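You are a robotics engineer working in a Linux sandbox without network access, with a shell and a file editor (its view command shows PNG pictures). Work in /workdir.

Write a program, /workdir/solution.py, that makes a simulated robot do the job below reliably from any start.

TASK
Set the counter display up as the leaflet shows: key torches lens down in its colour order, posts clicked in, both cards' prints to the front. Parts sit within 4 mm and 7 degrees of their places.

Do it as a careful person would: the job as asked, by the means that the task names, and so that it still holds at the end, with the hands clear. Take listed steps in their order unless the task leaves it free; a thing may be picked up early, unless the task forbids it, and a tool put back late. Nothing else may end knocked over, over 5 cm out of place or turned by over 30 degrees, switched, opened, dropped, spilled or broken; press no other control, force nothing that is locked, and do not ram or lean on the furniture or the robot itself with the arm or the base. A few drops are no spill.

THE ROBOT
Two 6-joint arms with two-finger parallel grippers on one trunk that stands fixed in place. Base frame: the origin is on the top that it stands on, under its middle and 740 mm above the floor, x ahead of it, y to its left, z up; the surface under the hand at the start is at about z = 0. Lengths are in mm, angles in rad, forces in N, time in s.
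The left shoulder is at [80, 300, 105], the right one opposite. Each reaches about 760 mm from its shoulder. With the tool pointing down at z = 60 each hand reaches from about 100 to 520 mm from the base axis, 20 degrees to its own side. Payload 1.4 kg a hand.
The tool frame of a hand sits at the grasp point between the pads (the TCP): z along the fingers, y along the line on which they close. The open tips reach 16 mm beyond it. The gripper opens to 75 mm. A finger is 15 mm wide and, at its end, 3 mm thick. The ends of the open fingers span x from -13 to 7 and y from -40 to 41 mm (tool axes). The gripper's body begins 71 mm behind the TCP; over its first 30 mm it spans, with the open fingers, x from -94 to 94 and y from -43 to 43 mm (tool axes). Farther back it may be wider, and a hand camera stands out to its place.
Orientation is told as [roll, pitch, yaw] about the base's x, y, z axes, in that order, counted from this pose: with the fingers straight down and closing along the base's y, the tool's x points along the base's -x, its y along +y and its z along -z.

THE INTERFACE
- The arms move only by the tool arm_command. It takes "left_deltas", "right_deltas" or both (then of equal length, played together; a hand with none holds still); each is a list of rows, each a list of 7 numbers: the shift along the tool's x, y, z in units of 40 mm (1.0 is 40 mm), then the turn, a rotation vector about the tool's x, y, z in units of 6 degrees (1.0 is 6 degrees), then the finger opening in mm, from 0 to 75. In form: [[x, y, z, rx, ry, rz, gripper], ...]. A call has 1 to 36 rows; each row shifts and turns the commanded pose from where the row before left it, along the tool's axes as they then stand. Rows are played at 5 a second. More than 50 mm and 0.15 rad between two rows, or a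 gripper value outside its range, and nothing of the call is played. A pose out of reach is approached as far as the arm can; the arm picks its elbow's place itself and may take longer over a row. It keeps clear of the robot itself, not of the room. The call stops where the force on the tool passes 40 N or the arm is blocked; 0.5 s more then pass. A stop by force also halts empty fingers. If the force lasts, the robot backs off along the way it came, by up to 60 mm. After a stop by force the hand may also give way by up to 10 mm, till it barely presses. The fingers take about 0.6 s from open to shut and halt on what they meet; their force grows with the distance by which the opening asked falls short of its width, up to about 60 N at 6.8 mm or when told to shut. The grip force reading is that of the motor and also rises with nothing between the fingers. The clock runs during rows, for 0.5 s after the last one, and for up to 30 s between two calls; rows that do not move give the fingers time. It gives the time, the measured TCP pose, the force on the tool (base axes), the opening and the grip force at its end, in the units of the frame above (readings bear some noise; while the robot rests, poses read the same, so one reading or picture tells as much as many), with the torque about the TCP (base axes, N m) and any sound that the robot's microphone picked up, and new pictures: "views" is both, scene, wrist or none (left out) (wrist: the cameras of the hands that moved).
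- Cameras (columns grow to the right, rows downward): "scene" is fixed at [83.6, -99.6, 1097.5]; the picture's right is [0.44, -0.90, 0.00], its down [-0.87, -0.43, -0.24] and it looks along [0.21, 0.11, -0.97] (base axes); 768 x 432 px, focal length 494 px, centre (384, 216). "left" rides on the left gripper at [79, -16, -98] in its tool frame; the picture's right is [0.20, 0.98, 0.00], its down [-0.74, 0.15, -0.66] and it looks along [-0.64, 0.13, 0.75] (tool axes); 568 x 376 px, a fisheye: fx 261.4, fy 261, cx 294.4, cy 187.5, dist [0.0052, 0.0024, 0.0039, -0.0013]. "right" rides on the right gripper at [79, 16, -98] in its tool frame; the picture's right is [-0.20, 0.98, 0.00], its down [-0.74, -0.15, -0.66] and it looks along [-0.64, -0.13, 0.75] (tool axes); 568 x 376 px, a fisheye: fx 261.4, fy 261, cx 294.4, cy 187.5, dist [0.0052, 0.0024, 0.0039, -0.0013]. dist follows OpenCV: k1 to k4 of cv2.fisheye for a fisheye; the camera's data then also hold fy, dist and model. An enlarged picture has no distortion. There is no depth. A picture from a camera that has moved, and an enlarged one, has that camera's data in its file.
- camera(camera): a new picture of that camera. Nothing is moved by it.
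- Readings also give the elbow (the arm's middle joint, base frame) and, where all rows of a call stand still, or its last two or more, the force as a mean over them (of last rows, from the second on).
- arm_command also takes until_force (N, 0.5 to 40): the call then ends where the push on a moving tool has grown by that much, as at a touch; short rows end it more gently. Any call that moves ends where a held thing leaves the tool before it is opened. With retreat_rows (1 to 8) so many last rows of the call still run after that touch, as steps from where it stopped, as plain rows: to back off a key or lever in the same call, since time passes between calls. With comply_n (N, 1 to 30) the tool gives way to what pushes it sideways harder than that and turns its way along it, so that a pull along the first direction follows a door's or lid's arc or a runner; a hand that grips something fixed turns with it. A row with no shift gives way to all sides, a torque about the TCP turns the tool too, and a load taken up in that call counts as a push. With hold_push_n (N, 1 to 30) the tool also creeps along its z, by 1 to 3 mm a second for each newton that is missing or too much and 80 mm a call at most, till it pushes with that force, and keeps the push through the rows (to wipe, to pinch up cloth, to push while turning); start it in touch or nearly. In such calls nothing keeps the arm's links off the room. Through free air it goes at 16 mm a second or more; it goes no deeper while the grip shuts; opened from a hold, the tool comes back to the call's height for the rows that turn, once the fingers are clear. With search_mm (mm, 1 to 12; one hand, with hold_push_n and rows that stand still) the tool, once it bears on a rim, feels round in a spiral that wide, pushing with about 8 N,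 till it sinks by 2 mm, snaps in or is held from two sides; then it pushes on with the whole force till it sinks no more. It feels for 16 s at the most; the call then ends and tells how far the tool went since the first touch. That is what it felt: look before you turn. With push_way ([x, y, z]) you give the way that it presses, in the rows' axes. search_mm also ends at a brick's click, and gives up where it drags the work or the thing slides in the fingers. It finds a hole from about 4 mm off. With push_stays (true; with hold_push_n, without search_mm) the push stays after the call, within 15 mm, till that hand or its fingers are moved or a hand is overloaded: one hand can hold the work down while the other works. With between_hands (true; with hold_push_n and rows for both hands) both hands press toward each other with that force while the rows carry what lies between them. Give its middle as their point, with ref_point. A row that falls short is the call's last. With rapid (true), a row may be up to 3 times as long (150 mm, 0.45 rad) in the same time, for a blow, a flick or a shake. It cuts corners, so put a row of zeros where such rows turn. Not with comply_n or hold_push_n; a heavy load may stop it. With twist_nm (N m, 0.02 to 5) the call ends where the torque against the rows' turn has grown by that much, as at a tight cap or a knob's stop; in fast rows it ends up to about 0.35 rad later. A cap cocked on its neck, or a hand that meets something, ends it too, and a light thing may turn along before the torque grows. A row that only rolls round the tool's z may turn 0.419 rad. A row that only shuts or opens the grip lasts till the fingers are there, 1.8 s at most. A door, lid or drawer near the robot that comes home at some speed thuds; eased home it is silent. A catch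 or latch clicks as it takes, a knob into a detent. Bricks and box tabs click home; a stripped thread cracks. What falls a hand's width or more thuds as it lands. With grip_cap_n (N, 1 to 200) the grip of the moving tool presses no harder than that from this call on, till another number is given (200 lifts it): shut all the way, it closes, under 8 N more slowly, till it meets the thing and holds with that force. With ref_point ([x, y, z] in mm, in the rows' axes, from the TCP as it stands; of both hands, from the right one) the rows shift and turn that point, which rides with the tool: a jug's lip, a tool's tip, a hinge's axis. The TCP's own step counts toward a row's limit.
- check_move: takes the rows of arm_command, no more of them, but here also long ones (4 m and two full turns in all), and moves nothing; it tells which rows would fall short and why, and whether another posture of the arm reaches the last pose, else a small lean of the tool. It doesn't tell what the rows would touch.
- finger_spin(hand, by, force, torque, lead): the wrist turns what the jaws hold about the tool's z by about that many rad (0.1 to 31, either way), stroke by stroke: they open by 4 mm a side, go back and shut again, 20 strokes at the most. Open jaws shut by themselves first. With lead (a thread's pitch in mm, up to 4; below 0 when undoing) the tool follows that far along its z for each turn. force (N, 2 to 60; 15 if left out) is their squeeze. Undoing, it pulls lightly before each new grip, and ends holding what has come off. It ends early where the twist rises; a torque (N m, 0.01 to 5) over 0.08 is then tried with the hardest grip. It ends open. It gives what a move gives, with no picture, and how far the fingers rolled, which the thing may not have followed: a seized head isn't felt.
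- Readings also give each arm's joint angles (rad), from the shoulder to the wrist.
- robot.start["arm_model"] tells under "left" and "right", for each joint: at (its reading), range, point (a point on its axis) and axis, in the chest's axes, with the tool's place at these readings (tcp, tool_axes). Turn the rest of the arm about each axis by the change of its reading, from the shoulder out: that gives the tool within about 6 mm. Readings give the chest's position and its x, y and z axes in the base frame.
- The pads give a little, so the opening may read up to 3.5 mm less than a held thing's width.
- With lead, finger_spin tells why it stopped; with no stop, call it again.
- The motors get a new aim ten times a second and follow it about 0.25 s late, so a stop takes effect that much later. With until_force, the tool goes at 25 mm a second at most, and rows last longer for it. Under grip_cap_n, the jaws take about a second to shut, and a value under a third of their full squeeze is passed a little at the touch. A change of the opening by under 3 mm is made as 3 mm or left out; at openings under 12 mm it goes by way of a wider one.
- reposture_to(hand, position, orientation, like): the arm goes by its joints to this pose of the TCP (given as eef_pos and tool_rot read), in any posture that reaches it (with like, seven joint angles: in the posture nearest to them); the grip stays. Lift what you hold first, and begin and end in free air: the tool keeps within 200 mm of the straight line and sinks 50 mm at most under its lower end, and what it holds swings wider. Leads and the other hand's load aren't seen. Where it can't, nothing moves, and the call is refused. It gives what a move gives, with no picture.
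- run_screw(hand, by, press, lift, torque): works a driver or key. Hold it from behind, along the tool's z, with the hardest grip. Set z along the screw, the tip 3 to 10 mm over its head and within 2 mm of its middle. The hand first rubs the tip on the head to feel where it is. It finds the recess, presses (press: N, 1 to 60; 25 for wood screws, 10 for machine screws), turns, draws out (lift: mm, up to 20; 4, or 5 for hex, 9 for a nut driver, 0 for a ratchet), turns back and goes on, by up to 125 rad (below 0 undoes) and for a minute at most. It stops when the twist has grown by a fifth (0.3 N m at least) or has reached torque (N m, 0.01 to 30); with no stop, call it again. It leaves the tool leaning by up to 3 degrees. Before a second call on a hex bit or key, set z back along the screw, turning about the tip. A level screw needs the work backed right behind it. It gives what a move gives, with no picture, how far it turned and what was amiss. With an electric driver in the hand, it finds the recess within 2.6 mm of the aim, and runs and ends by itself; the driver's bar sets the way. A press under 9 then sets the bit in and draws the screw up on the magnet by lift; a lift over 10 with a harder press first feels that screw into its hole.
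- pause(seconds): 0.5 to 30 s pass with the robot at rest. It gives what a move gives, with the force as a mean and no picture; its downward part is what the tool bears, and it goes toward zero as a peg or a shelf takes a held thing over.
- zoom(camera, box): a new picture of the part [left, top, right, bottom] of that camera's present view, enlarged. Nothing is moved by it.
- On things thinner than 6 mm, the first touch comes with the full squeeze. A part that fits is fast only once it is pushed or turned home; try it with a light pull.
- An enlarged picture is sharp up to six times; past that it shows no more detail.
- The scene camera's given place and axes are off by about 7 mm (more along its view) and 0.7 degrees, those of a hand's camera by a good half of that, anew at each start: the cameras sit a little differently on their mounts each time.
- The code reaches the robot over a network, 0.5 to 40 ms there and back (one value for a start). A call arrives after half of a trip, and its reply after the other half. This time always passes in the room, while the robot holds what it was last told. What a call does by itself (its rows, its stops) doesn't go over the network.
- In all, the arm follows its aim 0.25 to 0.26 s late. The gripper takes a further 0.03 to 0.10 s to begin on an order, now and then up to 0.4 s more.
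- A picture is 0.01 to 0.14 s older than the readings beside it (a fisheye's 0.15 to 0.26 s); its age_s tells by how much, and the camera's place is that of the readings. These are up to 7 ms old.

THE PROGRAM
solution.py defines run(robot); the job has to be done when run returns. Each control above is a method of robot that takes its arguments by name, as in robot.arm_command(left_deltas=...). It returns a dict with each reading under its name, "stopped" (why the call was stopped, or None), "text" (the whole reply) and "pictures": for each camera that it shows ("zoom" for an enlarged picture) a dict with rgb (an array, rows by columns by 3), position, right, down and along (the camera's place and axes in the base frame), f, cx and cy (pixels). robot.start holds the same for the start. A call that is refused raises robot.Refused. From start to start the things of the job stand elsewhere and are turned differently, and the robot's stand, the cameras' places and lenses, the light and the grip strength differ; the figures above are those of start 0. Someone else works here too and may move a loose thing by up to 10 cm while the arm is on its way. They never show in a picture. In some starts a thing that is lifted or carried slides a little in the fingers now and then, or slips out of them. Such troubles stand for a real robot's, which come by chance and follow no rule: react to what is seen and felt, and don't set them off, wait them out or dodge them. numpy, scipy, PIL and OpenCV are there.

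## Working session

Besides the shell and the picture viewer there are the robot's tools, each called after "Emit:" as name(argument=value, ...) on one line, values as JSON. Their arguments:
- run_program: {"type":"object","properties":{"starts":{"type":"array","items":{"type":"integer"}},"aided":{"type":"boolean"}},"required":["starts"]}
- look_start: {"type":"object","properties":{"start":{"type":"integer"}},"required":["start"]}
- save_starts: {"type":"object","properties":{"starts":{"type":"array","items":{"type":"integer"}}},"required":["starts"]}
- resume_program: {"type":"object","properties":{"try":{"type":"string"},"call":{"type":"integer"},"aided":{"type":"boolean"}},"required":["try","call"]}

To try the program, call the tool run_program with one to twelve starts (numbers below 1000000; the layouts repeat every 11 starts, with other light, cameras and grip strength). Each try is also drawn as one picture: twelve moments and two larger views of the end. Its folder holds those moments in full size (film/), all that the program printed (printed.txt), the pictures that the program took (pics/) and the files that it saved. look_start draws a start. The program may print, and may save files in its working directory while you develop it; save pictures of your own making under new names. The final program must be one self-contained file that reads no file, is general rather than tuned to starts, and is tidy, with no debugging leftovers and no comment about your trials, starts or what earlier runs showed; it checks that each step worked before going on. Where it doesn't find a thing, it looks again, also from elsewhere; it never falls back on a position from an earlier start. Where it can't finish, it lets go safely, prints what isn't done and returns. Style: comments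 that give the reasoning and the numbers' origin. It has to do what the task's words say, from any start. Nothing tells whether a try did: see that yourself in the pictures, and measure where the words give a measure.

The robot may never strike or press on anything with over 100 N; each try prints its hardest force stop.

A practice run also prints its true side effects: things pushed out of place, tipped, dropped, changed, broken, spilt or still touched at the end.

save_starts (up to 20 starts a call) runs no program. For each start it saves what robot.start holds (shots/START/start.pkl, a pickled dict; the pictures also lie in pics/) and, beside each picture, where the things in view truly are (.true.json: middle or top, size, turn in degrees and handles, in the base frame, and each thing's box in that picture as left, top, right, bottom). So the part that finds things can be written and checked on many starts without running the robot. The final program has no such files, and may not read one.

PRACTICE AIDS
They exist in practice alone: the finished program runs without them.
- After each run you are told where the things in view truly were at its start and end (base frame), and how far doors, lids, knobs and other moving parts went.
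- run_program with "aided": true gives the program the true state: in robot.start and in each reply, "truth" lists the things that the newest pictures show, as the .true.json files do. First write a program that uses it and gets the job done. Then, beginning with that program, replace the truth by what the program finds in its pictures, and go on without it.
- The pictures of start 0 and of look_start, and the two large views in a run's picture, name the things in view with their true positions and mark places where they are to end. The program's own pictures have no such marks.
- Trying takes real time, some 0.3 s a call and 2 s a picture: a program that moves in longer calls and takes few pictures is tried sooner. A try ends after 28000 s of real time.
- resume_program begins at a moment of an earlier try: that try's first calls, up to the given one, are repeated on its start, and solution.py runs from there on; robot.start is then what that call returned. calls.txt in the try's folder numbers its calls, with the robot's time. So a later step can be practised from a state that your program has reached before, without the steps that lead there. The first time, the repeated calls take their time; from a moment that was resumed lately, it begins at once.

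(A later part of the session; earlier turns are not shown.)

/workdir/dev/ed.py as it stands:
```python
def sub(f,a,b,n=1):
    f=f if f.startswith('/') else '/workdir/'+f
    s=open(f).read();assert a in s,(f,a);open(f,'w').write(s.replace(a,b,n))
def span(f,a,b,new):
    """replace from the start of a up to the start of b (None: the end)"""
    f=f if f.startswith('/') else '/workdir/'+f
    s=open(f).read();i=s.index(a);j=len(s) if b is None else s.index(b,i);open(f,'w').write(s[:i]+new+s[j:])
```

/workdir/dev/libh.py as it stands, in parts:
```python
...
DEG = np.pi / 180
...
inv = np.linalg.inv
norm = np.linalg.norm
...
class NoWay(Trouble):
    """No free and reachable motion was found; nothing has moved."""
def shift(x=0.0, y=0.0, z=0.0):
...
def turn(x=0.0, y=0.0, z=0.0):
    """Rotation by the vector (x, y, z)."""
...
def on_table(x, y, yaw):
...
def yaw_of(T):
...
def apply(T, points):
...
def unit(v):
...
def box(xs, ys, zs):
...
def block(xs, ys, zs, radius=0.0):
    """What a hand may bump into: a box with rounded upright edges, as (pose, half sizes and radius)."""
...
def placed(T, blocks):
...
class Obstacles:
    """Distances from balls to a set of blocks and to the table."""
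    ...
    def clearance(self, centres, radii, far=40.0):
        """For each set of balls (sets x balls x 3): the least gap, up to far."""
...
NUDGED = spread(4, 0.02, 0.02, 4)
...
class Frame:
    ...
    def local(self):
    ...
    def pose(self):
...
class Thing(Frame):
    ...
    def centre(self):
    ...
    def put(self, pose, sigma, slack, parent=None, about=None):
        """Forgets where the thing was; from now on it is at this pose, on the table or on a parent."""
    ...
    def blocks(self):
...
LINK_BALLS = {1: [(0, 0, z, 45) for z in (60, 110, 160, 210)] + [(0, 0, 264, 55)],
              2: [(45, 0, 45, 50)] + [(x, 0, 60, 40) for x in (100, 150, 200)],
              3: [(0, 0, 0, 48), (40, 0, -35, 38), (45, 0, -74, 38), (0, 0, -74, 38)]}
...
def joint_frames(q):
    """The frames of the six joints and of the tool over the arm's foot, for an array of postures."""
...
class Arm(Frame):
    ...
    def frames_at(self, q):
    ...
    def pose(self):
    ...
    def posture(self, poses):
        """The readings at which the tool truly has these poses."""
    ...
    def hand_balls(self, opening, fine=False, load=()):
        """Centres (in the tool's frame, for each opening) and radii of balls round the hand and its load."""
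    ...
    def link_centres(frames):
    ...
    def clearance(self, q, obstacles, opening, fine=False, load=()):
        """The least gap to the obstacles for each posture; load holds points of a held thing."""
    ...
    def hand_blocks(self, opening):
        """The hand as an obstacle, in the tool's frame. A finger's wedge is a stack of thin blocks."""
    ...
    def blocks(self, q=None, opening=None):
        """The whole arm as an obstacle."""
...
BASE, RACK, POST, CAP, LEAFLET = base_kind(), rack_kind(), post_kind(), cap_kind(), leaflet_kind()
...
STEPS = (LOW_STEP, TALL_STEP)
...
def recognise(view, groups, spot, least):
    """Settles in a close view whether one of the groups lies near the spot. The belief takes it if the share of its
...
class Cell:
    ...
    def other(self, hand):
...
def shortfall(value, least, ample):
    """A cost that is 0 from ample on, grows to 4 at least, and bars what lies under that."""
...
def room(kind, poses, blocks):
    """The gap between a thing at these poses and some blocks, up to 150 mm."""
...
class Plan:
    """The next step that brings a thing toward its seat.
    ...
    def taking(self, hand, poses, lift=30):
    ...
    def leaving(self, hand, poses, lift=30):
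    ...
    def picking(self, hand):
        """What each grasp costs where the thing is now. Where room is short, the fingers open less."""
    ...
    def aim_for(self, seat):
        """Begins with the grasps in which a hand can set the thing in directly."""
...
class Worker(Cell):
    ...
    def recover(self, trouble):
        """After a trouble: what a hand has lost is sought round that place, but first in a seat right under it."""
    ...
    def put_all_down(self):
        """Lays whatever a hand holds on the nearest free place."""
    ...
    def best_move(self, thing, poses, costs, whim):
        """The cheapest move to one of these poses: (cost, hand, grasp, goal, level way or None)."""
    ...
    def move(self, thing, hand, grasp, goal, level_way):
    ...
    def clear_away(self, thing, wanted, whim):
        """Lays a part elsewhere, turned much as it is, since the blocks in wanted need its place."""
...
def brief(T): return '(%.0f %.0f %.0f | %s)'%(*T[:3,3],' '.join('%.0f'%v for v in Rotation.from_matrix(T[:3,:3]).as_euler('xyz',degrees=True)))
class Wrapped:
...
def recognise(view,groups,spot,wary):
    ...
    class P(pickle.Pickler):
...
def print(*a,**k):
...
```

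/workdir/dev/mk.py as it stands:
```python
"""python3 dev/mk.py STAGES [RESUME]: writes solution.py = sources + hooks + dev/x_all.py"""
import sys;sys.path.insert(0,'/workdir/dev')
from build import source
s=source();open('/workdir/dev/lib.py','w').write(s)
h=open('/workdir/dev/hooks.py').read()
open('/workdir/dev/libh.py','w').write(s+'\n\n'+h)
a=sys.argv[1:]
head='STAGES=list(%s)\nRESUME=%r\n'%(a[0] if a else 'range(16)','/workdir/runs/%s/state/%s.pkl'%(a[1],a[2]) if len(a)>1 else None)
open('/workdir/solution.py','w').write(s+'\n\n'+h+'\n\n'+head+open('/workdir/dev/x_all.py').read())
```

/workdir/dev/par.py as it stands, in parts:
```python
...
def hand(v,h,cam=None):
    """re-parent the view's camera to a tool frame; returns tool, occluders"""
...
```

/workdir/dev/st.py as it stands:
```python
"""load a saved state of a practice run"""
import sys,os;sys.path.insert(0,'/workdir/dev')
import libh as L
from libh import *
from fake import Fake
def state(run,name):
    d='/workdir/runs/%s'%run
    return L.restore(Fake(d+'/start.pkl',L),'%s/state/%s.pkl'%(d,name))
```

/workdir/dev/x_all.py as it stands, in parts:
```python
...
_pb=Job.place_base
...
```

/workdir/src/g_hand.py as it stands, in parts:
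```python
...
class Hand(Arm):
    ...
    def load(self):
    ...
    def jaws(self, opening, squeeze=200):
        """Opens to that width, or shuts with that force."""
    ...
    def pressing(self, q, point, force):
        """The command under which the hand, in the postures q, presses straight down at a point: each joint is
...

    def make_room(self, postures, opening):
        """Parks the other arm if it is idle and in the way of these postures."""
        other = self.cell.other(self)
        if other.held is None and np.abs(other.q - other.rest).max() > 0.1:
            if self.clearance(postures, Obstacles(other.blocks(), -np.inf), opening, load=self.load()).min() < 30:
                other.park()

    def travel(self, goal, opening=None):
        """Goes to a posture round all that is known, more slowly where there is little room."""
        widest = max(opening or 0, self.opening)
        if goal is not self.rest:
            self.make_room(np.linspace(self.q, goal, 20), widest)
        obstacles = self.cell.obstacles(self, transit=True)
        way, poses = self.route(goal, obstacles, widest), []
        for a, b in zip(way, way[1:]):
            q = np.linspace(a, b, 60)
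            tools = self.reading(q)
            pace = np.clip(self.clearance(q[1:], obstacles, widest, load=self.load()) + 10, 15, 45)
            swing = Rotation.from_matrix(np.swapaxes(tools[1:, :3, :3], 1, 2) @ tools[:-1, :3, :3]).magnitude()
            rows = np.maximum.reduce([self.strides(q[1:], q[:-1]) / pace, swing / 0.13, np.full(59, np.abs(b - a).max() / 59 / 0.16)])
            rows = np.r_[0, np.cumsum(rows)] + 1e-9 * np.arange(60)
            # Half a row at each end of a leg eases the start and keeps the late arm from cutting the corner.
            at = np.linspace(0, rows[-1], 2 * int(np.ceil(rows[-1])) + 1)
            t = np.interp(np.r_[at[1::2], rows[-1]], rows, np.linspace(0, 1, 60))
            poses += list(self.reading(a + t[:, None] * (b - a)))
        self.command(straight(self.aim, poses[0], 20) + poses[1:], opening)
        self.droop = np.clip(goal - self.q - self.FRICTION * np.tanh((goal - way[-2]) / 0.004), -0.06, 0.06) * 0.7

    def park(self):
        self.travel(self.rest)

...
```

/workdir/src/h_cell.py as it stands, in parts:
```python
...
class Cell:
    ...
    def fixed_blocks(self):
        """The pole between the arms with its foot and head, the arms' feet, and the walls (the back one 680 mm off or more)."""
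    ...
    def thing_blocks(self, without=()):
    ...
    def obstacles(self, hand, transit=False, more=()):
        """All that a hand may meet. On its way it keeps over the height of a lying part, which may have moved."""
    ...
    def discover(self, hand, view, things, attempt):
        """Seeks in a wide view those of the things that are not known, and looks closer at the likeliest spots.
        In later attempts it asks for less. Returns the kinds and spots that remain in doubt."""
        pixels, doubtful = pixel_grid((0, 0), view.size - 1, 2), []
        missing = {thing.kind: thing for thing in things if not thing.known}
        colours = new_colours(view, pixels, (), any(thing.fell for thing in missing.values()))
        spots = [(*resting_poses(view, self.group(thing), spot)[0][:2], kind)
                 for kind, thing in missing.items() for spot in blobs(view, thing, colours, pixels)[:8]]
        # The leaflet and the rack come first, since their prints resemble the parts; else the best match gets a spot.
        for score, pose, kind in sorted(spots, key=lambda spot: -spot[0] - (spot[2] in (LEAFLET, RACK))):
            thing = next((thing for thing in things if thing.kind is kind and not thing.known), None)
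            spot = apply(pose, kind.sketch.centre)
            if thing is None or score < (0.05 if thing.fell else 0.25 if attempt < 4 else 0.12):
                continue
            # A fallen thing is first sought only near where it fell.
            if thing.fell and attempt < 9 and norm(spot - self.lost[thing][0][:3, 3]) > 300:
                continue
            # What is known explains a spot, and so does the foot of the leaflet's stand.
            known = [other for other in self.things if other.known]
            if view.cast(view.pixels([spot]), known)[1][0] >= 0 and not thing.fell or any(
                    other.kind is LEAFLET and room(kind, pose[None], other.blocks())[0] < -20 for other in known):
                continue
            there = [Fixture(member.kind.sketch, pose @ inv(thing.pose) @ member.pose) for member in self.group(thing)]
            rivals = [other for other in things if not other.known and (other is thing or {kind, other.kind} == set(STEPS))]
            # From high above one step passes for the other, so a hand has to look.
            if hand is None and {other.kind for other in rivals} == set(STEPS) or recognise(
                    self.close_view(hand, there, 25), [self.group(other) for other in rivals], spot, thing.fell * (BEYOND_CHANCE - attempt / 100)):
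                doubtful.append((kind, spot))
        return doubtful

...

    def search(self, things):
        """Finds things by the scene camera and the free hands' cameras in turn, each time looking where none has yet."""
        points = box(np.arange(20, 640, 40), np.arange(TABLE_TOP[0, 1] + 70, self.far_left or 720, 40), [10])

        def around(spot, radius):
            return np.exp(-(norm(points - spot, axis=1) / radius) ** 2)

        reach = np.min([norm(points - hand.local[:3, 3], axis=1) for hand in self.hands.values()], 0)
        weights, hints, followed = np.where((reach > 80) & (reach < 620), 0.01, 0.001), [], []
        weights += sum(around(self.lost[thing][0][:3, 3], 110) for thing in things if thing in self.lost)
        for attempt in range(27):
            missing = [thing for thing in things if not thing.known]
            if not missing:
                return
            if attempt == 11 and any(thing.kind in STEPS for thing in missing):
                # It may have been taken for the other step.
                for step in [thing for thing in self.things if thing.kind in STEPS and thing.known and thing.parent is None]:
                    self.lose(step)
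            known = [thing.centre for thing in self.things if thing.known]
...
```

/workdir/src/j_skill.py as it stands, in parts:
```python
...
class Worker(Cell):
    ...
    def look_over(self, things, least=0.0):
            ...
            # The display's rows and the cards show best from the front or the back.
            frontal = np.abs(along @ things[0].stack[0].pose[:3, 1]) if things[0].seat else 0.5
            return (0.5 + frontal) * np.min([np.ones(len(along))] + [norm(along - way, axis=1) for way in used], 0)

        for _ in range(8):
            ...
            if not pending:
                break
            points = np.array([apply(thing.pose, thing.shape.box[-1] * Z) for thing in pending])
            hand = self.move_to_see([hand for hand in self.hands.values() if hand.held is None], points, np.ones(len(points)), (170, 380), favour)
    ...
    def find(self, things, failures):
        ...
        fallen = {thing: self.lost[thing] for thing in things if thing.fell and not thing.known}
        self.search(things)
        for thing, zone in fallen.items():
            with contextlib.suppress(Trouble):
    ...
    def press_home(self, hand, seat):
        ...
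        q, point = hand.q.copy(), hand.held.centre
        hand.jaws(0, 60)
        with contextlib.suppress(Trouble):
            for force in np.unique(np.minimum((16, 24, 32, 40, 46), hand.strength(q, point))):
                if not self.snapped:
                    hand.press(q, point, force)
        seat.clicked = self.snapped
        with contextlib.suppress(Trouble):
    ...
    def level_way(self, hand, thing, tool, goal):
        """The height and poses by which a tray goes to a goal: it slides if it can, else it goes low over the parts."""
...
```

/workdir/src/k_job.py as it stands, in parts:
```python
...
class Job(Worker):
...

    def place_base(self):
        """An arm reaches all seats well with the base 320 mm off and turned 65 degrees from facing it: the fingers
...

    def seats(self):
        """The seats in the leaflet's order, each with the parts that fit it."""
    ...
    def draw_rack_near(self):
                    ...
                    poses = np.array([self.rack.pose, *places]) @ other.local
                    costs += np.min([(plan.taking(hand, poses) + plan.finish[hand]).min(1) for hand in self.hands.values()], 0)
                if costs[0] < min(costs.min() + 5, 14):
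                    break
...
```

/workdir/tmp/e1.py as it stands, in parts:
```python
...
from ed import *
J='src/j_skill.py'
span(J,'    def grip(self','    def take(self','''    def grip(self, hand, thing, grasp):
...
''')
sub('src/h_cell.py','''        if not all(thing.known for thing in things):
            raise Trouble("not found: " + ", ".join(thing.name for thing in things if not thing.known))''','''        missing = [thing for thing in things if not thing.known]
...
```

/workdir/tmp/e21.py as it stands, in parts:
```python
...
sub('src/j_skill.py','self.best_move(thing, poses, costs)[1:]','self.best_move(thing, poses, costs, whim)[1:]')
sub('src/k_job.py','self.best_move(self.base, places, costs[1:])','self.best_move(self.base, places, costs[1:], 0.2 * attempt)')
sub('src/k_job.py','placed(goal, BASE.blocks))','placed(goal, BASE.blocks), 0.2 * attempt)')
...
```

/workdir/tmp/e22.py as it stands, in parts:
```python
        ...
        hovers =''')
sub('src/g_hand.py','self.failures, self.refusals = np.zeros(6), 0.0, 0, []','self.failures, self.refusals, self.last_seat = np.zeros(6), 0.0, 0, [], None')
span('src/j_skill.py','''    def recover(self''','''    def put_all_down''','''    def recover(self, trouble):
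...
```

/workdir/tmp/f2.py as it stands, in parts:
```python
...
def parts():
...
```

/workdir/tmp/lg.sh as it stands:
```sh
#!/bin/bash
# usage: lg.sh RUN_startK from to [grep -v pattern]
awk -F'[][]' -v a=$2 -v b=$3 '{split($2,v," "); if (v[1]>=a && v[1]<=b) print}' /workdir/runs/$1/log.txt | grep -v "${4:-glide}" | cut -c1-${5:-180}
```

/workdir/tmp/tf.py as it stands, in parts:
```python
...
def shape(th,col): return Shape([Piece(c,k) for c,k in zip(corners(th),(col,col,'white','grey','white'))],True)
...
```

```bash
cd /workdir; cat > tmp/oa.py <<'E'
import sys;sys.path.insert(0,'dev')
from st import *
def detail(c,h,q,oq,load=()):
    o=c.other(h)
    for name,fr,ofr in (('true',h.frames_at(q[None]),o.frames_at(oq)),('read',[h.home@T for T in joint_frames(q[None])],[o.home@T for T in joint_frames(oq)])):
        bl=placed(ofr[6],o.hand_blocks(o.opening));names=['hand%d'%i for i in range(len(bl))]
        for k,balls in LINK_BALLS.items():
            b=placed(ofr[k],[block((x-r,x+r),(y-r,y+r),(z-.8*r,z+.8*r),r) for x,y,z,r in balls]);bl+=b;names+=['link%d.%d'%(k,i) for i in range(len(b))]
        cs,rs=h.hand_balls(h.opening);P=np.concatenate([apply(fr[6],cs),h.link_centres(fr)],1)[0];R=np.r_[rs,np.concatenate(list(LINK_BALLS.values()))[:,3]]
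        res=[]
        for b,n in zip(bl,names):
            g=Obstacles([b],-np.inf).clearance(P[:,None],R[:,None],300);i=g.argmin();res.append((round(g[i]),n,i-len(rs),P[i].round() if i>=len(rs) else cs[i].round()))
        print(name,sorted(res,key=lambda r:r[0])[:3])
c=state('037_start137',639);h=c.left;t=h.held
T=shift(248,-270,83);T[:3,:3]=Rotation.from_euler('xyz',[0,6,-164],degrees=True).as_matrix()
q=h.posture(T@inv(t.local));print(q,brief(T@inv(t.local)),brief(c.right.frames_at(c.right.rest)[6]))
detail(c,h,q,c.right.rest)
E
python3 tmp/oa.py; tmp/lg.sh 032_start72 0 999 | grep -B6 -A3 "meet the other" | head -50
```

```text
[-1.27  0.68  1.11  0.45  0.01 -0.11] (242 -266 126 | 171 50 99) (250 -296 263 | -178 42 -177)
[89 c141 428s]   UNSEEN base
[89 c141 428s]   fit right post match 0.92 surprise 0 n 235 moved 0.2/0.1
[89 c148 436s] < lower True
[89 c148 436s] > press_home right
[89 c150 439s]     press 16 F [-0.8, 0.0, 13.3] moved [-0.6  2.7 -4.1] open 17.3
[89 c151 440s]     press 24 F [0.0, -0.2, 20.5] moved [-1.3  2.6 -6.7] open 17.3
[89 c152 441s]   >> arm_command None ['right hand out of reach, approached as far as the arm can: row 4 (row 4: the arm would meet the other arm; short by 6.0 mm and 0.017 rad)', '
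[89 c153 442s]     press 2 F [-2.6, -1.4, 21.3] moved [-1.9  2.3 -8.5] open 17.3
[89 c153 442s] > let_go right
[89 c156 445s]   >> arm_command None ['right hand out of reach, approached as far as the arm can: row 1 (row 1: the arm would meet the other arm; short by 3.0 mm and 0.017 rad)']
[89 c156 445s] < let_go TROUBLE the right arm stopped short: out of reach
[89 c156 445s] < set_in TROUBLE the right arm stopped short: out of reach
[89 c156 445s] SAY the right arm stopped short: out of reach; trying againTraceback (most recent call last):
  File "/workdir/tmp/oa.py", line 17, in <module>
    detail(c,h,q,c.right.rest)
    ~~~~~~^^^^^^^^^^^^^^^^^^^^
  File "/workdir/tmp/oa.py", line 12, in detail
    g=Obstacles([b],-np.inf).clearance(P[:,None],R[:,None],300);i=g.argmin();res.append((round(g[i]),n,i-len(rs),P[i].round() if i>=len(rs) else cs[i].round()))
  File "/workdir/dev/libh.py", line 195, in clearance
    gap[near[k]] = np.minimum(gap[near[k]], (d - radii).min(1))
                                             ~~^~~~~~~
ValueError: operands could not be broadcast together with shapes (90,1) (95,1) 
```

```bash
cd /workdir; sed -i 's/g=Obstacles(\[b\],-np.inf).clearance(P\[:,None\],R\[:,None\],300);/g=Obstacles([b],-np.inf).clearance(P[:,None],0,300)-R;/' tmp/oa.py; python3 tmp/oa.py; sed -n '/^class Obstacles/,/^class\|^def/p' src/a_geom.py
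```

```text
[-1.27  0.68  1.11  0.45  0.01 -0.11] (242 -266 126 | 171 50 99) (250 -296 263 | -178 42 -177)
true [(7, 'hand2', np.int64(-12), array([-76.,  27., -83.])), (7, 'hand4', np.int64(-12), array([-76.,  27., -83.])), (9, 'hand6', np.int64(-12), array([-76.,  27., -83.]))]
read [(6, 'hand2', np.int64(-12), array([-76.,  27., -83.])), (6, 'hand4', np.int64(-12), array([-76.,  27., -83.])), (7, 'hand6', np.int64(-12), array([-76.,  27., -83.]))]
class Obstacles:
    """Distances from balls to a set of blocks and to the table."""

    def __init__(self, blocks, floor=0.0):
        self.to_block = inv(np.array([b[0] for b in blocks])).astype(np.float32)
        self.size = np.array([b[1] for b in blocks], np.float32)
        self.floor = floor

    def distances(self, points, which=slice(None)):
        T, size = self.to_block[which], self.size[which].T[:, :, None]
        local = np.abs(T[:, :3, :3] @ points.T.astype(np.float32) + T[:, :3, 3:])
        x, y = local[:, 0] - size[0] + size[3], local[:, 1] - size[1] + size[3]
        side = np.hypot(np.maximum(x, 0), np.maximum(y, 0)) + np.minimum(np.maximum(x, y), 0) - size[3]
        end = local[:, 2] - size[2]
        return np.hypot(np.maximum(side, 0), np.maximum(end, 0)) + np.minimum(np.maximum(side, end), 0)

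    def clearance(self, centres, radii, far=40.0):
        """For each set of balls (sets x balls x 3): the least gap, up to far."""
        gap = np.minimum((centres[..., 2] - radii).min(1) - self.floor, far)
        middle = centres.mean(1)
        extent = (norm(centres - middle[:, None], axis=2) + radii).max(1)
        near = self.distances(middle) - extent < far
        for k in np.flatnonzero(near.any(1)):
            d = self.distances(centres[near[k]].reshape(-1, 3), slice(k, k + 1)).reshape(-1, centres.shape[1])
            gap[near[k]] = np.minimum(gap[near[k]], (d - radii).min(1))
        return gap
```

```bash
cd /workdir; python3 dev/tile.py 3 520 runs/037_start139/look/082.jpg runs/037_start139/look/087.jpg runs/037_start139/look/095.jpg runs/037_start139/look/098.jpg runs/037_start139/look/127.jpg runs/037_start139/look/128.jpg; tmp/lg.sh 037_start137 286 296 | head -40
```

```text
[286 c755 1419s]   fit left base match 0.97 surprise 0 n 291 moved 0.3/0.0
[286 c755 1419s]   fit left post match 0.80 surprise 2 n 428 moved 0.8/0.2
[286 c755 1420s]   fit left post match 0.82 surprise 0 n 427 moved 1.2/0.4
[287 c756 1422s]   fit right base match 0.82 surprise 3 n 252 moved 1.8/0.3
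[287 c756 1424s]   fit right base match 0.84 surprise 0 n 204 moved 2.1/0.4
[287 c756 1425s]   fit right post match 0.93 surprise 2 n 280 moved 0.7/0.0
[287 c763 1430s] < lower True
[287 c763 1430s] > press_home right
[287 c765 1434s]     press 16 F [2.1, -0.2, 14.8] moved [-2.3  0.2 -3.3] open 13.3
[287 c766 1436s]     press 24 F [0.7, -2.0, 22.4] moved [-3.3  1.1 -6.2] open 13.3
[287 c767 1438s]   >> arm_command None ['heard: snap']
[287 c767 1438s]     press 30 F [4.1, 1.2, 26.4] moved [-3.9  1.3 -7.6] open 13.3
[287 c768 1442s]     press 2 F [0.2, -0.2, 2.0] moved [ 0.3  0.4 -1.4] open 13.3
[287 c768 1442s] > let_go right
[288 c772 1448s]   fit left base match 0.96 surprise 0 n 258 moved 0.5/0.1
[288 c772 1449s]   fit left post match 0.87 surprise 1 n 256 moved 0.8/0.2
[289 c773 1450s]   fit right base match 0.85 surprise 0 n 163 moved 0.3/0.1
[289 c773 1451s]   fit right base match 0.89 surprise 0 n 129 moved 2.0/1.3
[289 c773 1451s]   fit right post match 0.93 surprise 3 n 372 moved 0.4/0.3
[289 c773 1451s] STATE 773
[289 c773 1451s] DONE post miss 0.0 0.2 vs truth [-180.8  -73.7   -0.5] yaw -179.9 tilt 0
[289 c773 1451s] > draw_rack_near
[289 c773 1451s] > put_all_down
[289 c773 1482s] > move rack
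[289 c773 1482s] < move TROUBLE no way to move the rack
[289 c773 1482s] SAY no way to move the rack; trying again
[289 c773 1482s] > put_all_down
[289 c773 1508s] > move rack
[289 c773 1508s] < move TROUBLE no way to move the rack
[289 c773 1508s] SAY no way to move the rack; trying again
[289 c773 1508s] > put_all_down
[289 c773 1541s] > move rack
[289 c773 1541s] < move TROUBLE no way to move the rack
[289 c773 1541s] SAY no way to move the rack; trying again
[289 c773 1541s] > put_all_down
[289 c773 1589s] > move rack right
[289 c773 1589s] > park left
[289 c774 1601s] > grip right rack
[290 c776 1606s]   fit right rack++ match 0.87 surprise 3 n 943 moved 2.3/0.5
[290 c776 1608s]   fit right rack++ match 0.83 surprise 1 n 946 moved 2.4/0.3
```

View /workdir/dev/v.png

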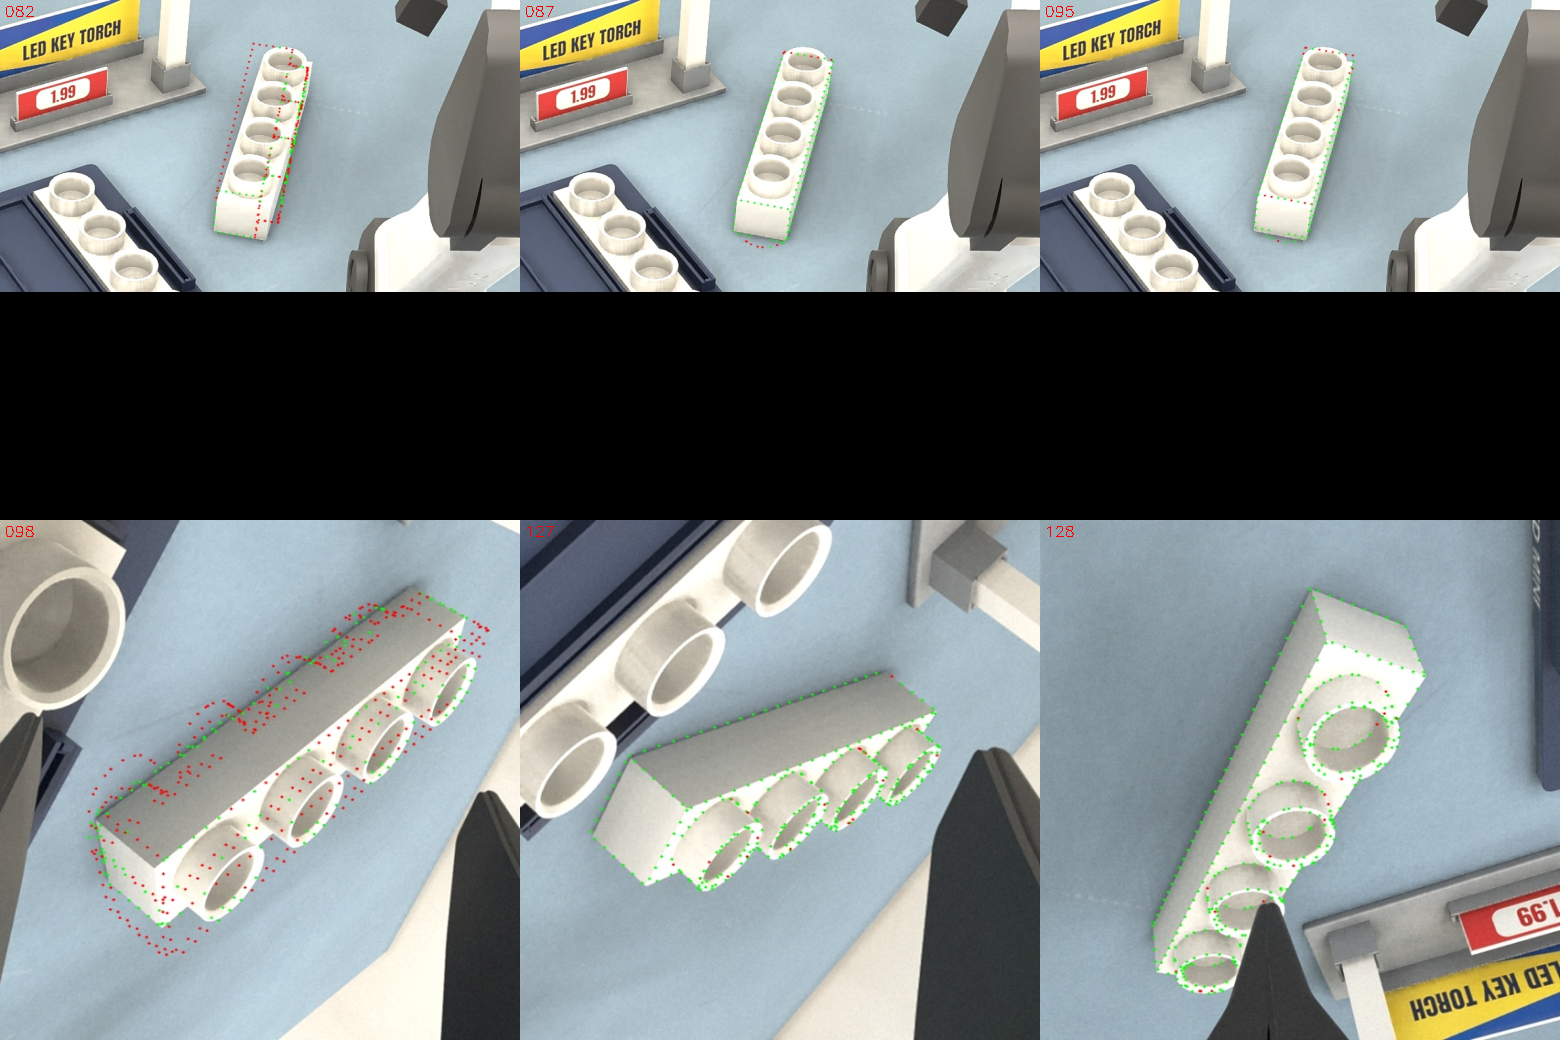

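```bash
cd /workdir; cat > tmp/e2.py <<'E'
import sys;sys.path.insert(0,'dev')
from ed import *
J='src/j_skill.py';H='src/h_cell.py';G='src/g_hand.py'
sub(J,"points = np.array([apply(thing.pose, thing.shape.box[-1] * Z) for thing in pending])",
 "points = np.array([(*thing.centre[:2], apply(thing.pose, thing.shape.box)[:, 2].max()) for thing in pending])")
sub(J,'''        self.search(things)
        for thing, zone in fallen.items():''','''        self.search(things, hands_first=failures % 2 == 0 and failures > 0)
        for thing, zone in fallen.items():''')
sub(H,'def search(self, things):','def search(self, things, hands_first=False):')
sub(H,'for attempt in range(27):','for attempt in range(2 * hands_first, 27):')
sub(H,'''            # From high above one step passes for the other, so a hand has to look.
            if hand is None and {other.kind for other in rivals} == set(STEPS) or recognise(
''','''            # From high above one step passes for the other, or for one that is upside down, so a hand has to look.
            if hand is None and kind in STEPS and (thing.fell or len(rivals) > 1) or recognise(
''')
span(G,'    def make_room(self','        obstacles = self.cell.obstacles(self, transit=True)\n        way, poses','''    def make_room(self, postures, opening):
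        """Parks the other arm if it is idle and in the way of these postures, turned aside if need be."""
        other = self.cell.other(self)

        def gap(q):
            return min(self.clearance(postures, Obstacles(other.blocks(q), -np.inf), opening, load=self.load()).min(), 30)

        if other.held is None and gap(other.q) < 30:
            rests = other.rest + np.outer((0, -0.5, 0.5, -1, 1), np.eye(6)[0])
            free = other.clearance(rests, Obstacles(self.cell.fixed_blocks()), other.opening) > 20
            rest = max(rests[free], key=lambda rest: gap(rest) // 10, default=other.rest)
            if np.abs(other.q - rest).max() > 0.1:
                other.travel(rest, yielding=True)

    def travel(self, goal, opening=None, yielding=False):
        """Goes to a posture round all that is known, more slowly where there is little room."""
        widest = max(opening or 0, self.opening)
        if not yielding:
            self.make_room(np.linspace(self.q, goal, 20), widest)
''')
sub(G,'self.travel(self.rest)','self.travel(self.rest, yielding=True)')
sub(J,'''        hand.jaws(0, 60)
        with contextlib.suppress(Trouble):
''','''        hand.jaws(0, 60)
        with contextlib.suppress(Trouble):
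            # The robot keeps the arms apart by their commands, which lie far off while one presses.
            hand.make_room(np.array([hand.pressing(q, point, force) for force in (20, 30, 40)]), hand.opening)
        with contextlib.suppress(Trouble):
''')
E
python3 tmp/e2.py; python3 dev/mk.py; cat > tmp/rk.py <<'E'
import sys;sys.path.insert(0,'dev')
from st import *
c=state('037_start137',773);self=c
seats = {parts[0]: seat for seat, parts in self.places if parts[0] in (self.header, self.price)}
print(brief(c.rack.pose),brief(c.base.pose),c.side_wall,[ (t.name,brief(t.pose)) for t in c.caps])
x, y, yaw = self.random.normal((-50, 0, 0), (50, 50, 0.35), (800, 3)).T
places = shift(*self.rack.pose[:2, 3]) @ on_table(x, y, yaw) @ turn(z=yaw_of(self.rack.pose))
costs = np.zeros(len(places) + 1)
for other in [other for other in seats if other.parent is self.rack]:
    plan = Plan(self, other, without=[self.rack]);plan.aim_for(seats[other])
    poses = np.array([self.rack.pose, *places]) @ other.local
    k=np.min([(plan.taking(hand, poses) + plan.finish[hand]).min(1) for hand in self.hands.values()], 0);costs+=k
    print(other.name,k[0],np.isfinite(k).sum(),np.sort(k)[:5], {h.side:np.sort(plan.finish[h])[:4] for h in plan.finish})
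gaps = room(RACK, places, self.fixed_blocks() + self.thing_blocks([self.rack]))
costs = costs[1:] + shortfall(gaps, 12, 50) + np.hypot(x, y) / 50 + np.abs(yaw) * 3
print(np.isfinite(costs).sum())
for k in np.argsort(costs)[:10]: print(x[k].round(),y[k].round(),(yaw[k]/DEG).round(),costs[k].round(1),gaps[k].round())
plan=Plan(c,c.rack);h=c.right
pk=plan.picking(h);print('grasps',len(pk),np.isfinite(pk).sum())
for g in np.flatnonzero(np.isfinite(pk)): print(g,brief(plan.tools[g]),pk[g].round(1),plan.widths[g])
ok=np.isfinite(costs);lv=plan.leaving(h,places[ok])+pk;print('leaving',np.isfinite(lv).sum(0)[np.isfinite(pk)])
tot=lv+costs[ok][:,None];n=0
for i in np.argsort(tot.ravel())[:min(150,np.isfinite(tot).sum())]:
    k,g=np.unravel_index(i,tot.shape);w=c.level_way(h,c.rack,plan.tools[g],places[ok][k]);n+=1
    if w or n<10: print(n,g,x[ok][k].round(),y[ok][k].round(),(yaw[ok][k]/DEG).round(),tot[k,g].round(1),bool(w))
E
time python3 -W ignore tmp/rk.py
```

```text
(493 -561 0 | -0 -0 -61) (323 -293 -0 | 0 -0 -157) -852.4984160920532 [('cap', '(123 -85 -0 | 0 0 95)'), ('cap', '(201 -125 -0 | -0 0 63)')]
header card inf 0 [inf inf inf inf inf] {'left': array([inf, inf, inf, inf]), 'right': array([0., 0., 0., 0.])}
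price card inf 54 [1.53 1.53 1.53 1.6  1.64] {'left': array([inf, inf, inf, inf]), 'right': array([0.76, 0.96, 1.17, 1.28])}
0
-9.0 58.0 20.0 inf 42.0
-27.0 -7.0 -18.0 inf 59.0
-97.0 18.0 -9.0 inf 61.0
46.0 75.0 22.0 inf 1.0
45.0 60.0 -6.0 inf -7.0
-77.0 -67.0 -23.0 inf 100.0
26.0 20.0 -15.0 inf 19.0
-103.0 18.0 -20.0 inf 60.0
-117.0 -26.0 -11.0 inf 94.0
-107.0 16.0 -10.0 inf 59.0
grasps 72 11
1 (-100 -4 27 | 180 -30 90) 6.2 26
12 (-100 -1 28 | 180 0 -90) 0.4 26
13 (-100 -3 28 | 180 12 -90) 0.0 26
14 (-100 -5 27 | 180 24 -90) 0.1 26
15 (-100 -7 26 | 180 36 -90) 0.4 26
16 (-100 -8 24 | 180 48 -90) 0.9 26
21 (-101 0 28 | 180 0 180) 0.6 22
22 (-103 0 28 | 180 12 180) 0.0 22
23 (-105 0 27 | 180 24 180) 0.1 22
24 (-107 0 26 | 180 36 180) 0.4 22
60 (93 0 26 | 180 36 180) 3.1 22
leaving [0 0 0 0 0 0 0 0 0 0 0]
real	0m10.760s
user	0m18.175s
sys	0m0.462s
```

```bash
cd /workdir; for d in runs/02[89]_* runs/030_* runs/03[67]_*; do s=${d##*start}; if [ $((s%11)) = 5 ]; then echo "== $d"; grep -h "^\[.*\] base True\|> move\|PLAN header\|PLAN price\|SAY.*rack" $d/log.txt | cut -c1-150; fi; done; sed -n '/^def pinches/,/^def \|^class /p' src/d_parts.py; grep -n "HEADER\|PRICE" src/d_parts.py
```

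```text
== runs/028_start27
== runs/029_start27
[68 c94 248s] base True (262 -278 -0 | -0 -0 -125) vs truth [ 1.1  0.3 -0. ] yaw 0.7 tilt 0
== runs/029_start38
[52 c68 192s] base True (262 -276 -0 | -0 0 -125) vs truth [ 0.8  1.8 -0. ] yaw 0.5 tilt 0
[52 c68 198s] > move cap right
[57 c85 224s] > move base right
[232 c623 1130s] > move rack
[232 c623 1130s] SAY no way to move the rack; trying again
[232 c623 1138s] > move rack right
[235 c637 1203s] PLAN header card right take cost 1.7 at (400 -600 6 | 4 0 -132) (6 0 62 | 180 30 0)
[238 c645 1226s] PLAN header card right set in cost 0.2 at (400 -599 33 | 4 -1 -133) 
[268 c738 1414s] PLAN price card right take cost 1.4 at (363 -567 6 | 7 0 -133) (2 0 43 | 180 10 0)
[271 c746 1429s] PLAN price card right set in cost 0.8 at (364 -565 25 | 6 1 -133) 
[271 c747 1482s] PLAN price card right set in cost 1.3 at (363 -566 25 | 6 1 -133) 
[279 c766 1562s] > move rack right
[299 c801 1633s] base True (318 -299 -0 | -0 -0 -154) vs truth [ 0.7 -2.1 -0. ] yaw -0.4 tilt 0
== runs/030_start49
[65 c83 233s] base True (264 -271 -0 | -0 0 -125) vs truth [ 2.6  7.3 -0. ] yaw 1.0 tilt 0
[65 c83 239s] > move cap right
[70 c101 265s] > move base right
[245 c652 1175s] > move rack
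[245 c652 1175s] SAY no way to move the rack; trying again
[245 c652 1186s] > move rack
[245 c652 1186s] SAY no way to move the rack; trying again
[245 c652 1197s] > move rack right
[248 c666 1298s] > move rack right
[251 c679 1372s] PLAN header card right take cost 0.3 at (430 -543 6 | 5 -0 -146) (6 0 62 | 180 30 0)
[254 c690 1394s] PLAN header card right set in cost 0.2 at (430 -541 35 | 6 0 -146) 
[283 c781 1595s] PLAN price card right take cost 0.6 at (400 -500 6 | -0 0 -146) (2 0 43 | 180 10 0)
[286 c790 1613s] PLAN price card right set in cost 0.3 at (402 -498 26 | -1 1 -146) 
[286 c791 1651s] PLAN price card right set in cost 0.3 at (401 -499 26 | -1 1 -146) 
[294 c814 1704s] > move rack right
[314 c852 1749s] base True (334 -288 -0 | 0 0 -156) vs truth [ 3.5  6.2 -0. ] yaw 0.6 tilt 0
== runs/036_start126
[58 c80 241s] base True (258 -277 -0 | -0 -0 -126) vs truth [-3.4  0.9 -0. ] yaw 0.4 tilt 0
[58 c80 249s] > move cap right
[63 c101 280s] > move base right
[238 c646 1281s] > move rack right
[241 c660 1379s] PLAN header card right take cost 0.5 at (459 -567 6 | 0 -0 -142) (7 0 61 | 180 40 0)
[244 c670 1402s] PLAN header card right set in cost 0.0 at (461 -567 35 | 0 -0 -142) 
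[272 c766 1607s] PLAN price card right take cost 1.4 at (428 -526 6 | -0 0 -142) (2 0 43 | 180 10 0)
[275 c776 1629s] PLAN price card right set in cost 0.8 at (426 -526 34 | -0 0 -143) 
[283 c800 1694s] > move rack right
[303 c836 1755s] base True (332 -295 0 | -0 -0 -165) vs truth [-3.6 -0.   0. ] yaw 0.0 tilt 0
== runs/037_start137
[63 c84 239s] base True (262 -273 -0 | -0 0 -125) vs truth [ 1.  5. -0.] yaw 0.6 tilt 0
[63 c84 244s] > move cap right
[68 c104 271s] > move base right
[289 c773 1482s] > move rack
[289 c773 1482s] SAY no way to move the rack; trying again
[289 c773 1508s] > move rack
[289 c773 1508s] SAY no way to move the rack; trying again
[289 c773 1541s] > move rack
[289 c773 1541s] SAY no way to move the rack; trying again
[289 c773 1589s] > move rack right
[292 c790 1714s] > move rack right
[295 c806 1746s] PLAN header card right take cost 0.7 at (379 -525 6 | 0 0 -129) (6 0 62 | 180 30 0)
[298 c816 1759s] PLAN header card right set in cost 0.3 at (379 -523 32 | 0 0 -129) 
[332 c923 1918s] PLAN price card right take cost 1.4 at (339 -492 6 | -0 -0 -129) (2 0 43 | 180 10 0)
[335 c932 1937s] PLAN price card right set in cost 0.8 at (338 -491 28 | 0 -1 -129) 
[343 c955 1979s] > move rack right
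[363 c988 2021s] base True (325 -295 0 | 0 -0 -157) vs truth [4.6 1.9 0. ] yaw 0.0 tilt 0
def pinches(at, closing, approach, width, depth, leans, cost=0.0, room=8.0):
    """Grasps (tool pose, width, opening, cost) that take a spot depth mm behind the fingertips.

    A positive lean tilts the hand toward its camera. The finger is a wedge whose middle runs 20 degrees off
    the tool's z, so a lean near that centres it on the spot and gives the camera its best view."""
    pad = shift(*(-FINGER_BACK * depth - (1, 0, TIP)))
    return [(from_axes(sign * np.array(closing), approach, np.array(at, float)) @ turn(y=-lean * DEG) @ pad,
             width, min(width + 2 * room, 75), cost + ((lean - 15) / (35 if lean > 15 else 25)) ** 2)
            for sign in (1, -1) for lean in leans]


def level(angle):
260:HEADER = card_kind("header card", 96.5, 60, [("blue", patch((-96, 96), (4.5, 59.5))), ("white", oval(13.6, 16.4, 43.6, 0)[:, :2] - (76.9, 0)),
263:PRICE = card_kind("price card", 40, 34, [("red", patch((-39.4, 39.4), (4.5, 33.3))), ("white", np.array(plate(23.9, 9.5, 6.5, 0, 21.8))[:, :2])])grep: runs/028_start27/log.txt: No such file or directory
```

```bash
cd /workdir; cat > tmp/pb.py <<'E'
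import sys;sys.path.insert(0,'dev')
from st import *
import glob,os
run=sys.argv[1];W=float(sys.argv[2])
first=min(int(os.path.basename(f)[:-4]) for f in glob.glob('runs/%s/state/[0-9]*.pkl'%run))
c=state(run,first);self=c
foot = min((hand.local[:3, 3] for hand in self.hands.values()), key=lambda foot: norm(foot - self.rack.centre))
inward, random, n = -np.sign(foot[1]), self.random, 1500
reach, bearing = random.normal(325, 50, n), inward * random.uniform(-20, 75, n) * DEG
places = on_table(foot[0] + reach * np.cos(bearing), foot[1] + reach * np.sin(bearing),
                  bearing + (random.choice((-1, 1), n) * random.normal(65, 16, n) - 90) * DEG)
small = [self.low_step, self.tall_step] + self.torches + self.caps
poses = np.array([self.base.pose, *places])
out = poses[:, :3, 3] - foot
facing = np.arccos((unit(out) * poses[:, :3, 1]).sum(1).clip(-1, 1)) / DEG
costs = ((norm(out, axis=1) - 320) / 40) ** 2 + ((facing - 65) / 12) ** 2
costs += ((inward * np.arctan2(out[:, 1], out[:, 0]) / DEG - 20) / 25) ** 2
mis=np.maximum(0, -(unit(out) * poses[:, :3, 0]).sum(1) * (unit(self.rack.pose[:3, 3] - foot) @ self.rack.pose[:3, 0]))
costs += W * mis
costs += shortfall(room(BASE, poses, self.thing_blocks([self.base] + small)), 25, 130)
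costs += shortfall(room(BASE, poses, self.fixed_blocks()), 15, 50)
gaps = np.array([room(BASE, poses, thing.blocks()) for thing in small])
costs += np.minimum(shortfall(gaps, 40, 75), 4).sum(0)
print(run,'base',brief(poses[0]),'stay %.1f'%costs[0],'rack dot %.2f'%(unit(self.rack.pose[:3, 3] - foot) @ self.rack.pose[:3, 0]))
for name,sel in (('match',mis[1:]==0),('mismatch',mis[1:]>0)):
    k=np.where(sel,costs[1:],np.inf);cost,*move=self.best_move(self.base,places,k,0)
    print('  ',name,'best place %.1f'%k.min(),brief(places[k.argmin()]),'best move %.1f'%cost,move[0] and (move[0].side,brief(move[2]),move[3][0]))
E
for s in 132 133 134 135 136 137 138 139 140 141 142; do python3 -W ignore tmp/pb.py 037_start$s 8; done
```

```text
037_start132 base (354 -89 -0 | -0 0 92) stay 58.8 rack dot 0.32
   match best place 6.1 (284 -100 0 | 0 0 13) best move 6.2 ('right', '(284 -100 0 | 0 0 13)', 0)
   mismatch best place 10.1 (318 -112 0 | 0 0 -121) best move 23.2 ('right', '(262 -60 0 | 0 0 -72)', 48)
037_start133 base (362 -111 -0 | -0 0 4) stay 9.3 rack dot -0.12
   match best place 2.3 (319 -154 0 | 0 0 -117) best move 14.6 ('right', '(283 -200 0 | 0 0 -98)', 0)
   mismatch best place 2.4 (329 -154 0 | 0 0 1) best move 2.5 ('right', '(329 -154 0 | 0 0 1)', 0)
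037_start134 base (268 -273 -0 | 0 0 -12) stay 11.3 rack dot 0.30
   match best place 8.8 (351 -275 0 | 0 0 -5) best move 9.4 ('right', '(351 -275 0 | 0 0 -5)', 0)
   mismatch best place 7.4 (338 -304 0 | 0 0 -165) best move 22.1 ('right', '(265 -343 0 | 0 0 -131)', 48)
037_start135 base (278 -273 -0 | -0 0 -54) stay 24.2 rack dot 0.56
   match best place 3.8 (347 -277 0 | 0 0 -16) best move 3.8 ('right', '(347 -277 0 | 0 0 -16)', 0)
   mismatch best place 10.4 (341 -299 0 | 0 0 -169) best move 10.9 ('right', '(341 -299 0 | 0 0 -169)', 0)
037_start136 base (177 110 -0 | 0 0 83) stay 29.6 rack dot -0.33
   match best place 10.1 (183 -21 0 | 0 0 -83) best move inf None
   mismatch best place 15.3 (229 -5 0 | 0 0 45) best move 16.8 ('left', '(229 -5 0 | 0 0 45)', 72)
037_start137 base (262 -273 -0 | -0 0 -125) stay 25.4 rack dot 0.87
   match best place 7.9 (341 -275 0 | 0 0 -16) best move 23.2 ('right', '(296 -247 0 | 0 0 -50)', 0)
   mismatch best place 14.8 (340 -296 0 | 0 0 -158) best move 15.4 ('right', '(314 -290 0 | 0 0 -155)', 0)
037_start138 base (348 -271 -0 | -0 -0 164) stay 25.7 rack dot 0.26
   match best place 5.4 (321 -272 0 | 0 0 -10) best move 21.9 ('right', '(317 -343 0 | 0 0 -72)', 72)
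   mismatch best place 7.6 (351 -288 0 | 0 0 -167) best move 7.7 ('right', '(351 -288 0 | 0 0 -167)', 0)
037_start139 base (267 -234 -0 | -0 0 -92) stay 31.1 rack dot -0.16
   match best place 12.2 (313 -200 0 | 0 0 -127) best move 13.2 ('right', '(313 -200 0 | 0 0 -127)', 48)
   mismatch best place 9.1 (303 -267 0 | 0 0 -23) best move 9.2 ('right', '(303 -267 0 | 0 0 -23)', 0)
037_start140 base (280 -80 -0 | 0 -0 169) stay 55.2 rack dot -0.16
   match best place 4.5 (357 -155 0 | 0 0 -128) best move 4.6 ('right', '(357 -155 0 | 0 0 -128)', 0)
   mismatch best place 3.8 (319 -133 0 | 0 0 12) best move 6.1 ('right', '(319 -133 0 | 0 0 12)', 0)
037_start141 base (379 218 -0 | -0 -0 -85) stay 59.8 rack dot -0.18
   match best place 7.2 (229 -63 0 | 0 0 -97) best move 8.7 ('left', '(229 -63 0 | 0 0 -97)', 72)
   mismatch best place 8.0 (355 -290 0 | 0 0 -26) best move 10.2 ('left', '(257 -82 0 | 0 0 23)', 72)
037_start142 base (334 -276 -0 | -0 0 27) stay 22.3 rack dot 0.07
   match best place 3.2 (399 -305 0 | 0 0 -25) best move 3.3 ('right', '(399 -305 0 | 0 0 -25)', 0)
   mismatch best place 4.0 (345 -305 0 | 0 0 -162) best move 20.9 ('right', '(397 -372 0 | 0 0 -130)', 72)
```

```bash
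cd /workdir; cat > tmp/e3.py <<'E'
import sys;sys.path.insert(0,'dev')
from ed import *
K='src/k_job.py'
span(K,'    def place_base(self):','    def seats(self):','''    def base_costs(self, poses, foot, small):
        """What the base costs at these poses: for the work of the arm with that foot, and for want of room.

        An arm reaches all seats well with the base 320 mm off and turned 65 degrees from facing it: the fingers
        have to lean along the header card to get high enough, and the wrist leans outward much better than aside."""
        out = poses[:, :3, 3] - foot
        facing = np.arccos((unit(out) * poses[:, :3, 1]).sum(1).clip(-1, 1)) / DEG
        work = ((norm(out, axis=1) - 320) / 40) ** 2 + ((facing - 65) / 12) ** 2
        work += ((-np.sign(foot[1]) * np.arctan2(out[:, 1], out[:, 0]) / DEG - 20) / 25) ** 2
        # The hand leans toward the same end of the header card at the rack as at the base.
        at_rack = unit(self.rack.pose[:3, 3] - foot) @ self.rack.pose[:3, 0]
        work += 20 * np.minimum(0, (unit(out) * poses[:, :3, 0]).sum(1) * at_rack) ** 2
        # The hand needs room round the display. A part nearer than 40 mm is cleared away, at a price.
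        crowding = shortfall(room(BASE, poses, self.thing_blocks([self.base] + small)), 25, 130)
        crowding += shortfall(room(BASE, poses, self.fixed_blocks()), 15, 50)
        gaps = np.array([room(BASE, poses, thing.blocks()) for thing in small])
        return work, crowding + np.minimum(shortfall(gaps, 40, 75), 4).sum(0)

    def place_base(self):
        """Brings the base to a good place for the arm that is nearer to the rack."""
        foot = min((hand.local[:3, 3] for hand in self.hands.values()), key=lambda foot: norm(foot - self.rack.centre))
        random, n = self.random, 1500
        reach, bearing = random.normal(325, 50, n), -np.sign(foot[1]) * random.uniform(-20, 75, n) * DEG
        yaws = bearing + (random.choice((-1, 1), n) * random.normal(65, 16, n) - 90) * DEG
        places = on_table(foot[0] + reach * np.cos(bearing), foot[1] + reach * np.sin(bearing), yaws)
        small = [self.low_step, self.tall_step] + self.torches + self.caps
        for attempt in range(12):
            try:
                self.put_all_down()
                self.search([self.base] + small)
                work, crowding = self.base_costs(places, foot, small)
                # One grasp turns the base by 75 degrees at best, so a place may also serve as a stage on the way.
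                onward = np.where(np.cos(yaws[:, None] - yaws) > 0.6, work + crowding, np.inf).min(1) + 4 + attempt
                costs = np.minimum(work + crowding, onward + crowding / 2)
                cost, *move = self.best_move(self.base, places, costs, 0.2 * attempt)
                stay = not cost < np.sum(self.base_costs(self.base.pose[None], foot, small)) - 1.5 - 0.5 * attempt
                goal = self.base.pose if stay else move[2]
                in_the_way = [thing for thing in small if room(BASE, goal[None], thing.blocks())[0] < 40]
                if in_the_way:
                    self.clear_away(random.choice(in_the_way), placed(goal, BASE.blocks), 0.2 * attempt)
                elif stay:
                    return
                else:
                    self.move(self.base, *move)
            except Trouble as trouble:
                self.recover(trouble)

''')
sub(K,'''                    costs += np.min([(plan.taking(hand, poses) + plan.finish[hand]).min(1) for hand in self.hands.values()], 0)
                if costs[0] < min(costs.min() + 5, 14):''','''                    # A grasp in which the card can't be set in still leaves the dearer way by the other hand.
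                    costs += np.min([(plan.taking(hand, poses) + np.minimum(plan.finish[hand], 25)).min(1)
                                     for hand in self.hands.values()], 0)
                if costs[0] < min(costs.min() + 5, 14 + 8 * attempt):''')
E
python3 tmp/e3.py; python3 dev/mk.py; cat > tmp/pb2.py <<'E'
import sys;sys.path.insert(0,'dev')
from st import *
import glob,os
for run in sys.argv[1:]:
    first=min(int(os.path.basename(f)[:-4]) for f in glob.glob('runs/%s/state/[0-9]*.pkl'%run))
    c=state(run,first);out=[brief(c.base.pose)]
    def move(thing,hand,grasp,goal,way):
        if hand is None: raise NoWay('x')
        thing.put(goal,NUDGED,NUDGED);out.append('%s %s %s h%s'%(thing.name,hand.side[0],'(%.0f %.0f %.0f)'%(*goal[:2,3],yaw_of(goal)/DEG),way and way[0]))
    c.move=move;L.note=lambda *a:None
    L._pb(c)
    foot = min((hand.local[:3, 3] for hand in c.hands.values()), key=lambda foot: norm(foot - c.rack.centre))
    print(run[-3:],'; '.join(out),np.round(c.base_costs(c.base.pose[None],foot,[c.low_step,c.tall_step]+c.torches+c.caps),1).ravel(),flush=True)
E
time python3 -W ignore tmp/pb2.py $(cd runs; ls -d 037_*)
```

```text
Traceback (most recent call last):
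  File "/workdir/tmp/pb2.py", line 11, in <module>
    L._pb(c)
    ^^^^^
AttributeError: module 'libh' has no attribute '_pb'. Did you mean: '_pr'?

real	0m0.762s
user	0m0.913s
sys	0m0.046s
```

```bash
cd /workdir; sed -i 's/    L._pb(c)/    c.place_base()/' tmp/pb2.py; time python3 -W ignore tmp/pb2.py $(cd runs; ls -d 037_*)
```

```text
132 (354 -89 -0 | -0 0 92); base r (284 -100 13) h0 [1.4 4.8]
133 (362 -111 -0 | -0 0 4); base r (329 -154 1) h0 [0.6 1.3]
134 (268 -273 -0 | 0 0 -12); base r (351 -275 -5) h0 [2.4 6.4]
135 (278 -273 -0 | -0 0 -54); base r (347 -277 -16) h0 [1.6 2.1]
136 (177 110 -0 | 0 0 83); low step r (259 -255 -168) hNone; tall step l (408 646 15) hNone; base l (229 -5 45) h0; base l (238 -29 -92) h0 [2.4 0.3]
137 (262 -273 -0 | -0 0 -125); cap r (457 -166 113) hNone; yellow torch r (150 -12 55) hNone; base r (296 -247 -50) h0; base r (355 -278 -26) h0 [1.1 4.1]
138 (348 -271 -0 | -0 -0 164); base r (351 -288 -167) h0 [3.7 3.1]
139 (267 -234 -0 | -0 0 -92); base r (303 -267 -23) h0 [4.6 3.8]
140 (280 -80 -0 | 0 -0 169); base r (357 -155 -128) h0 [0.1 4.4]
141 (379 218 -0 | -0 -0 -85); tall step r (444 -266 113) hNone; base l (229 -63 -97) h48 [2.7 0.6]
142 (334 -276 -0 | -0 0 27); base r (399 -305 -25) h0 [0.9 2.3]
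real	0m35.888s
user	0m57.397s
sys	0m0.549s
```

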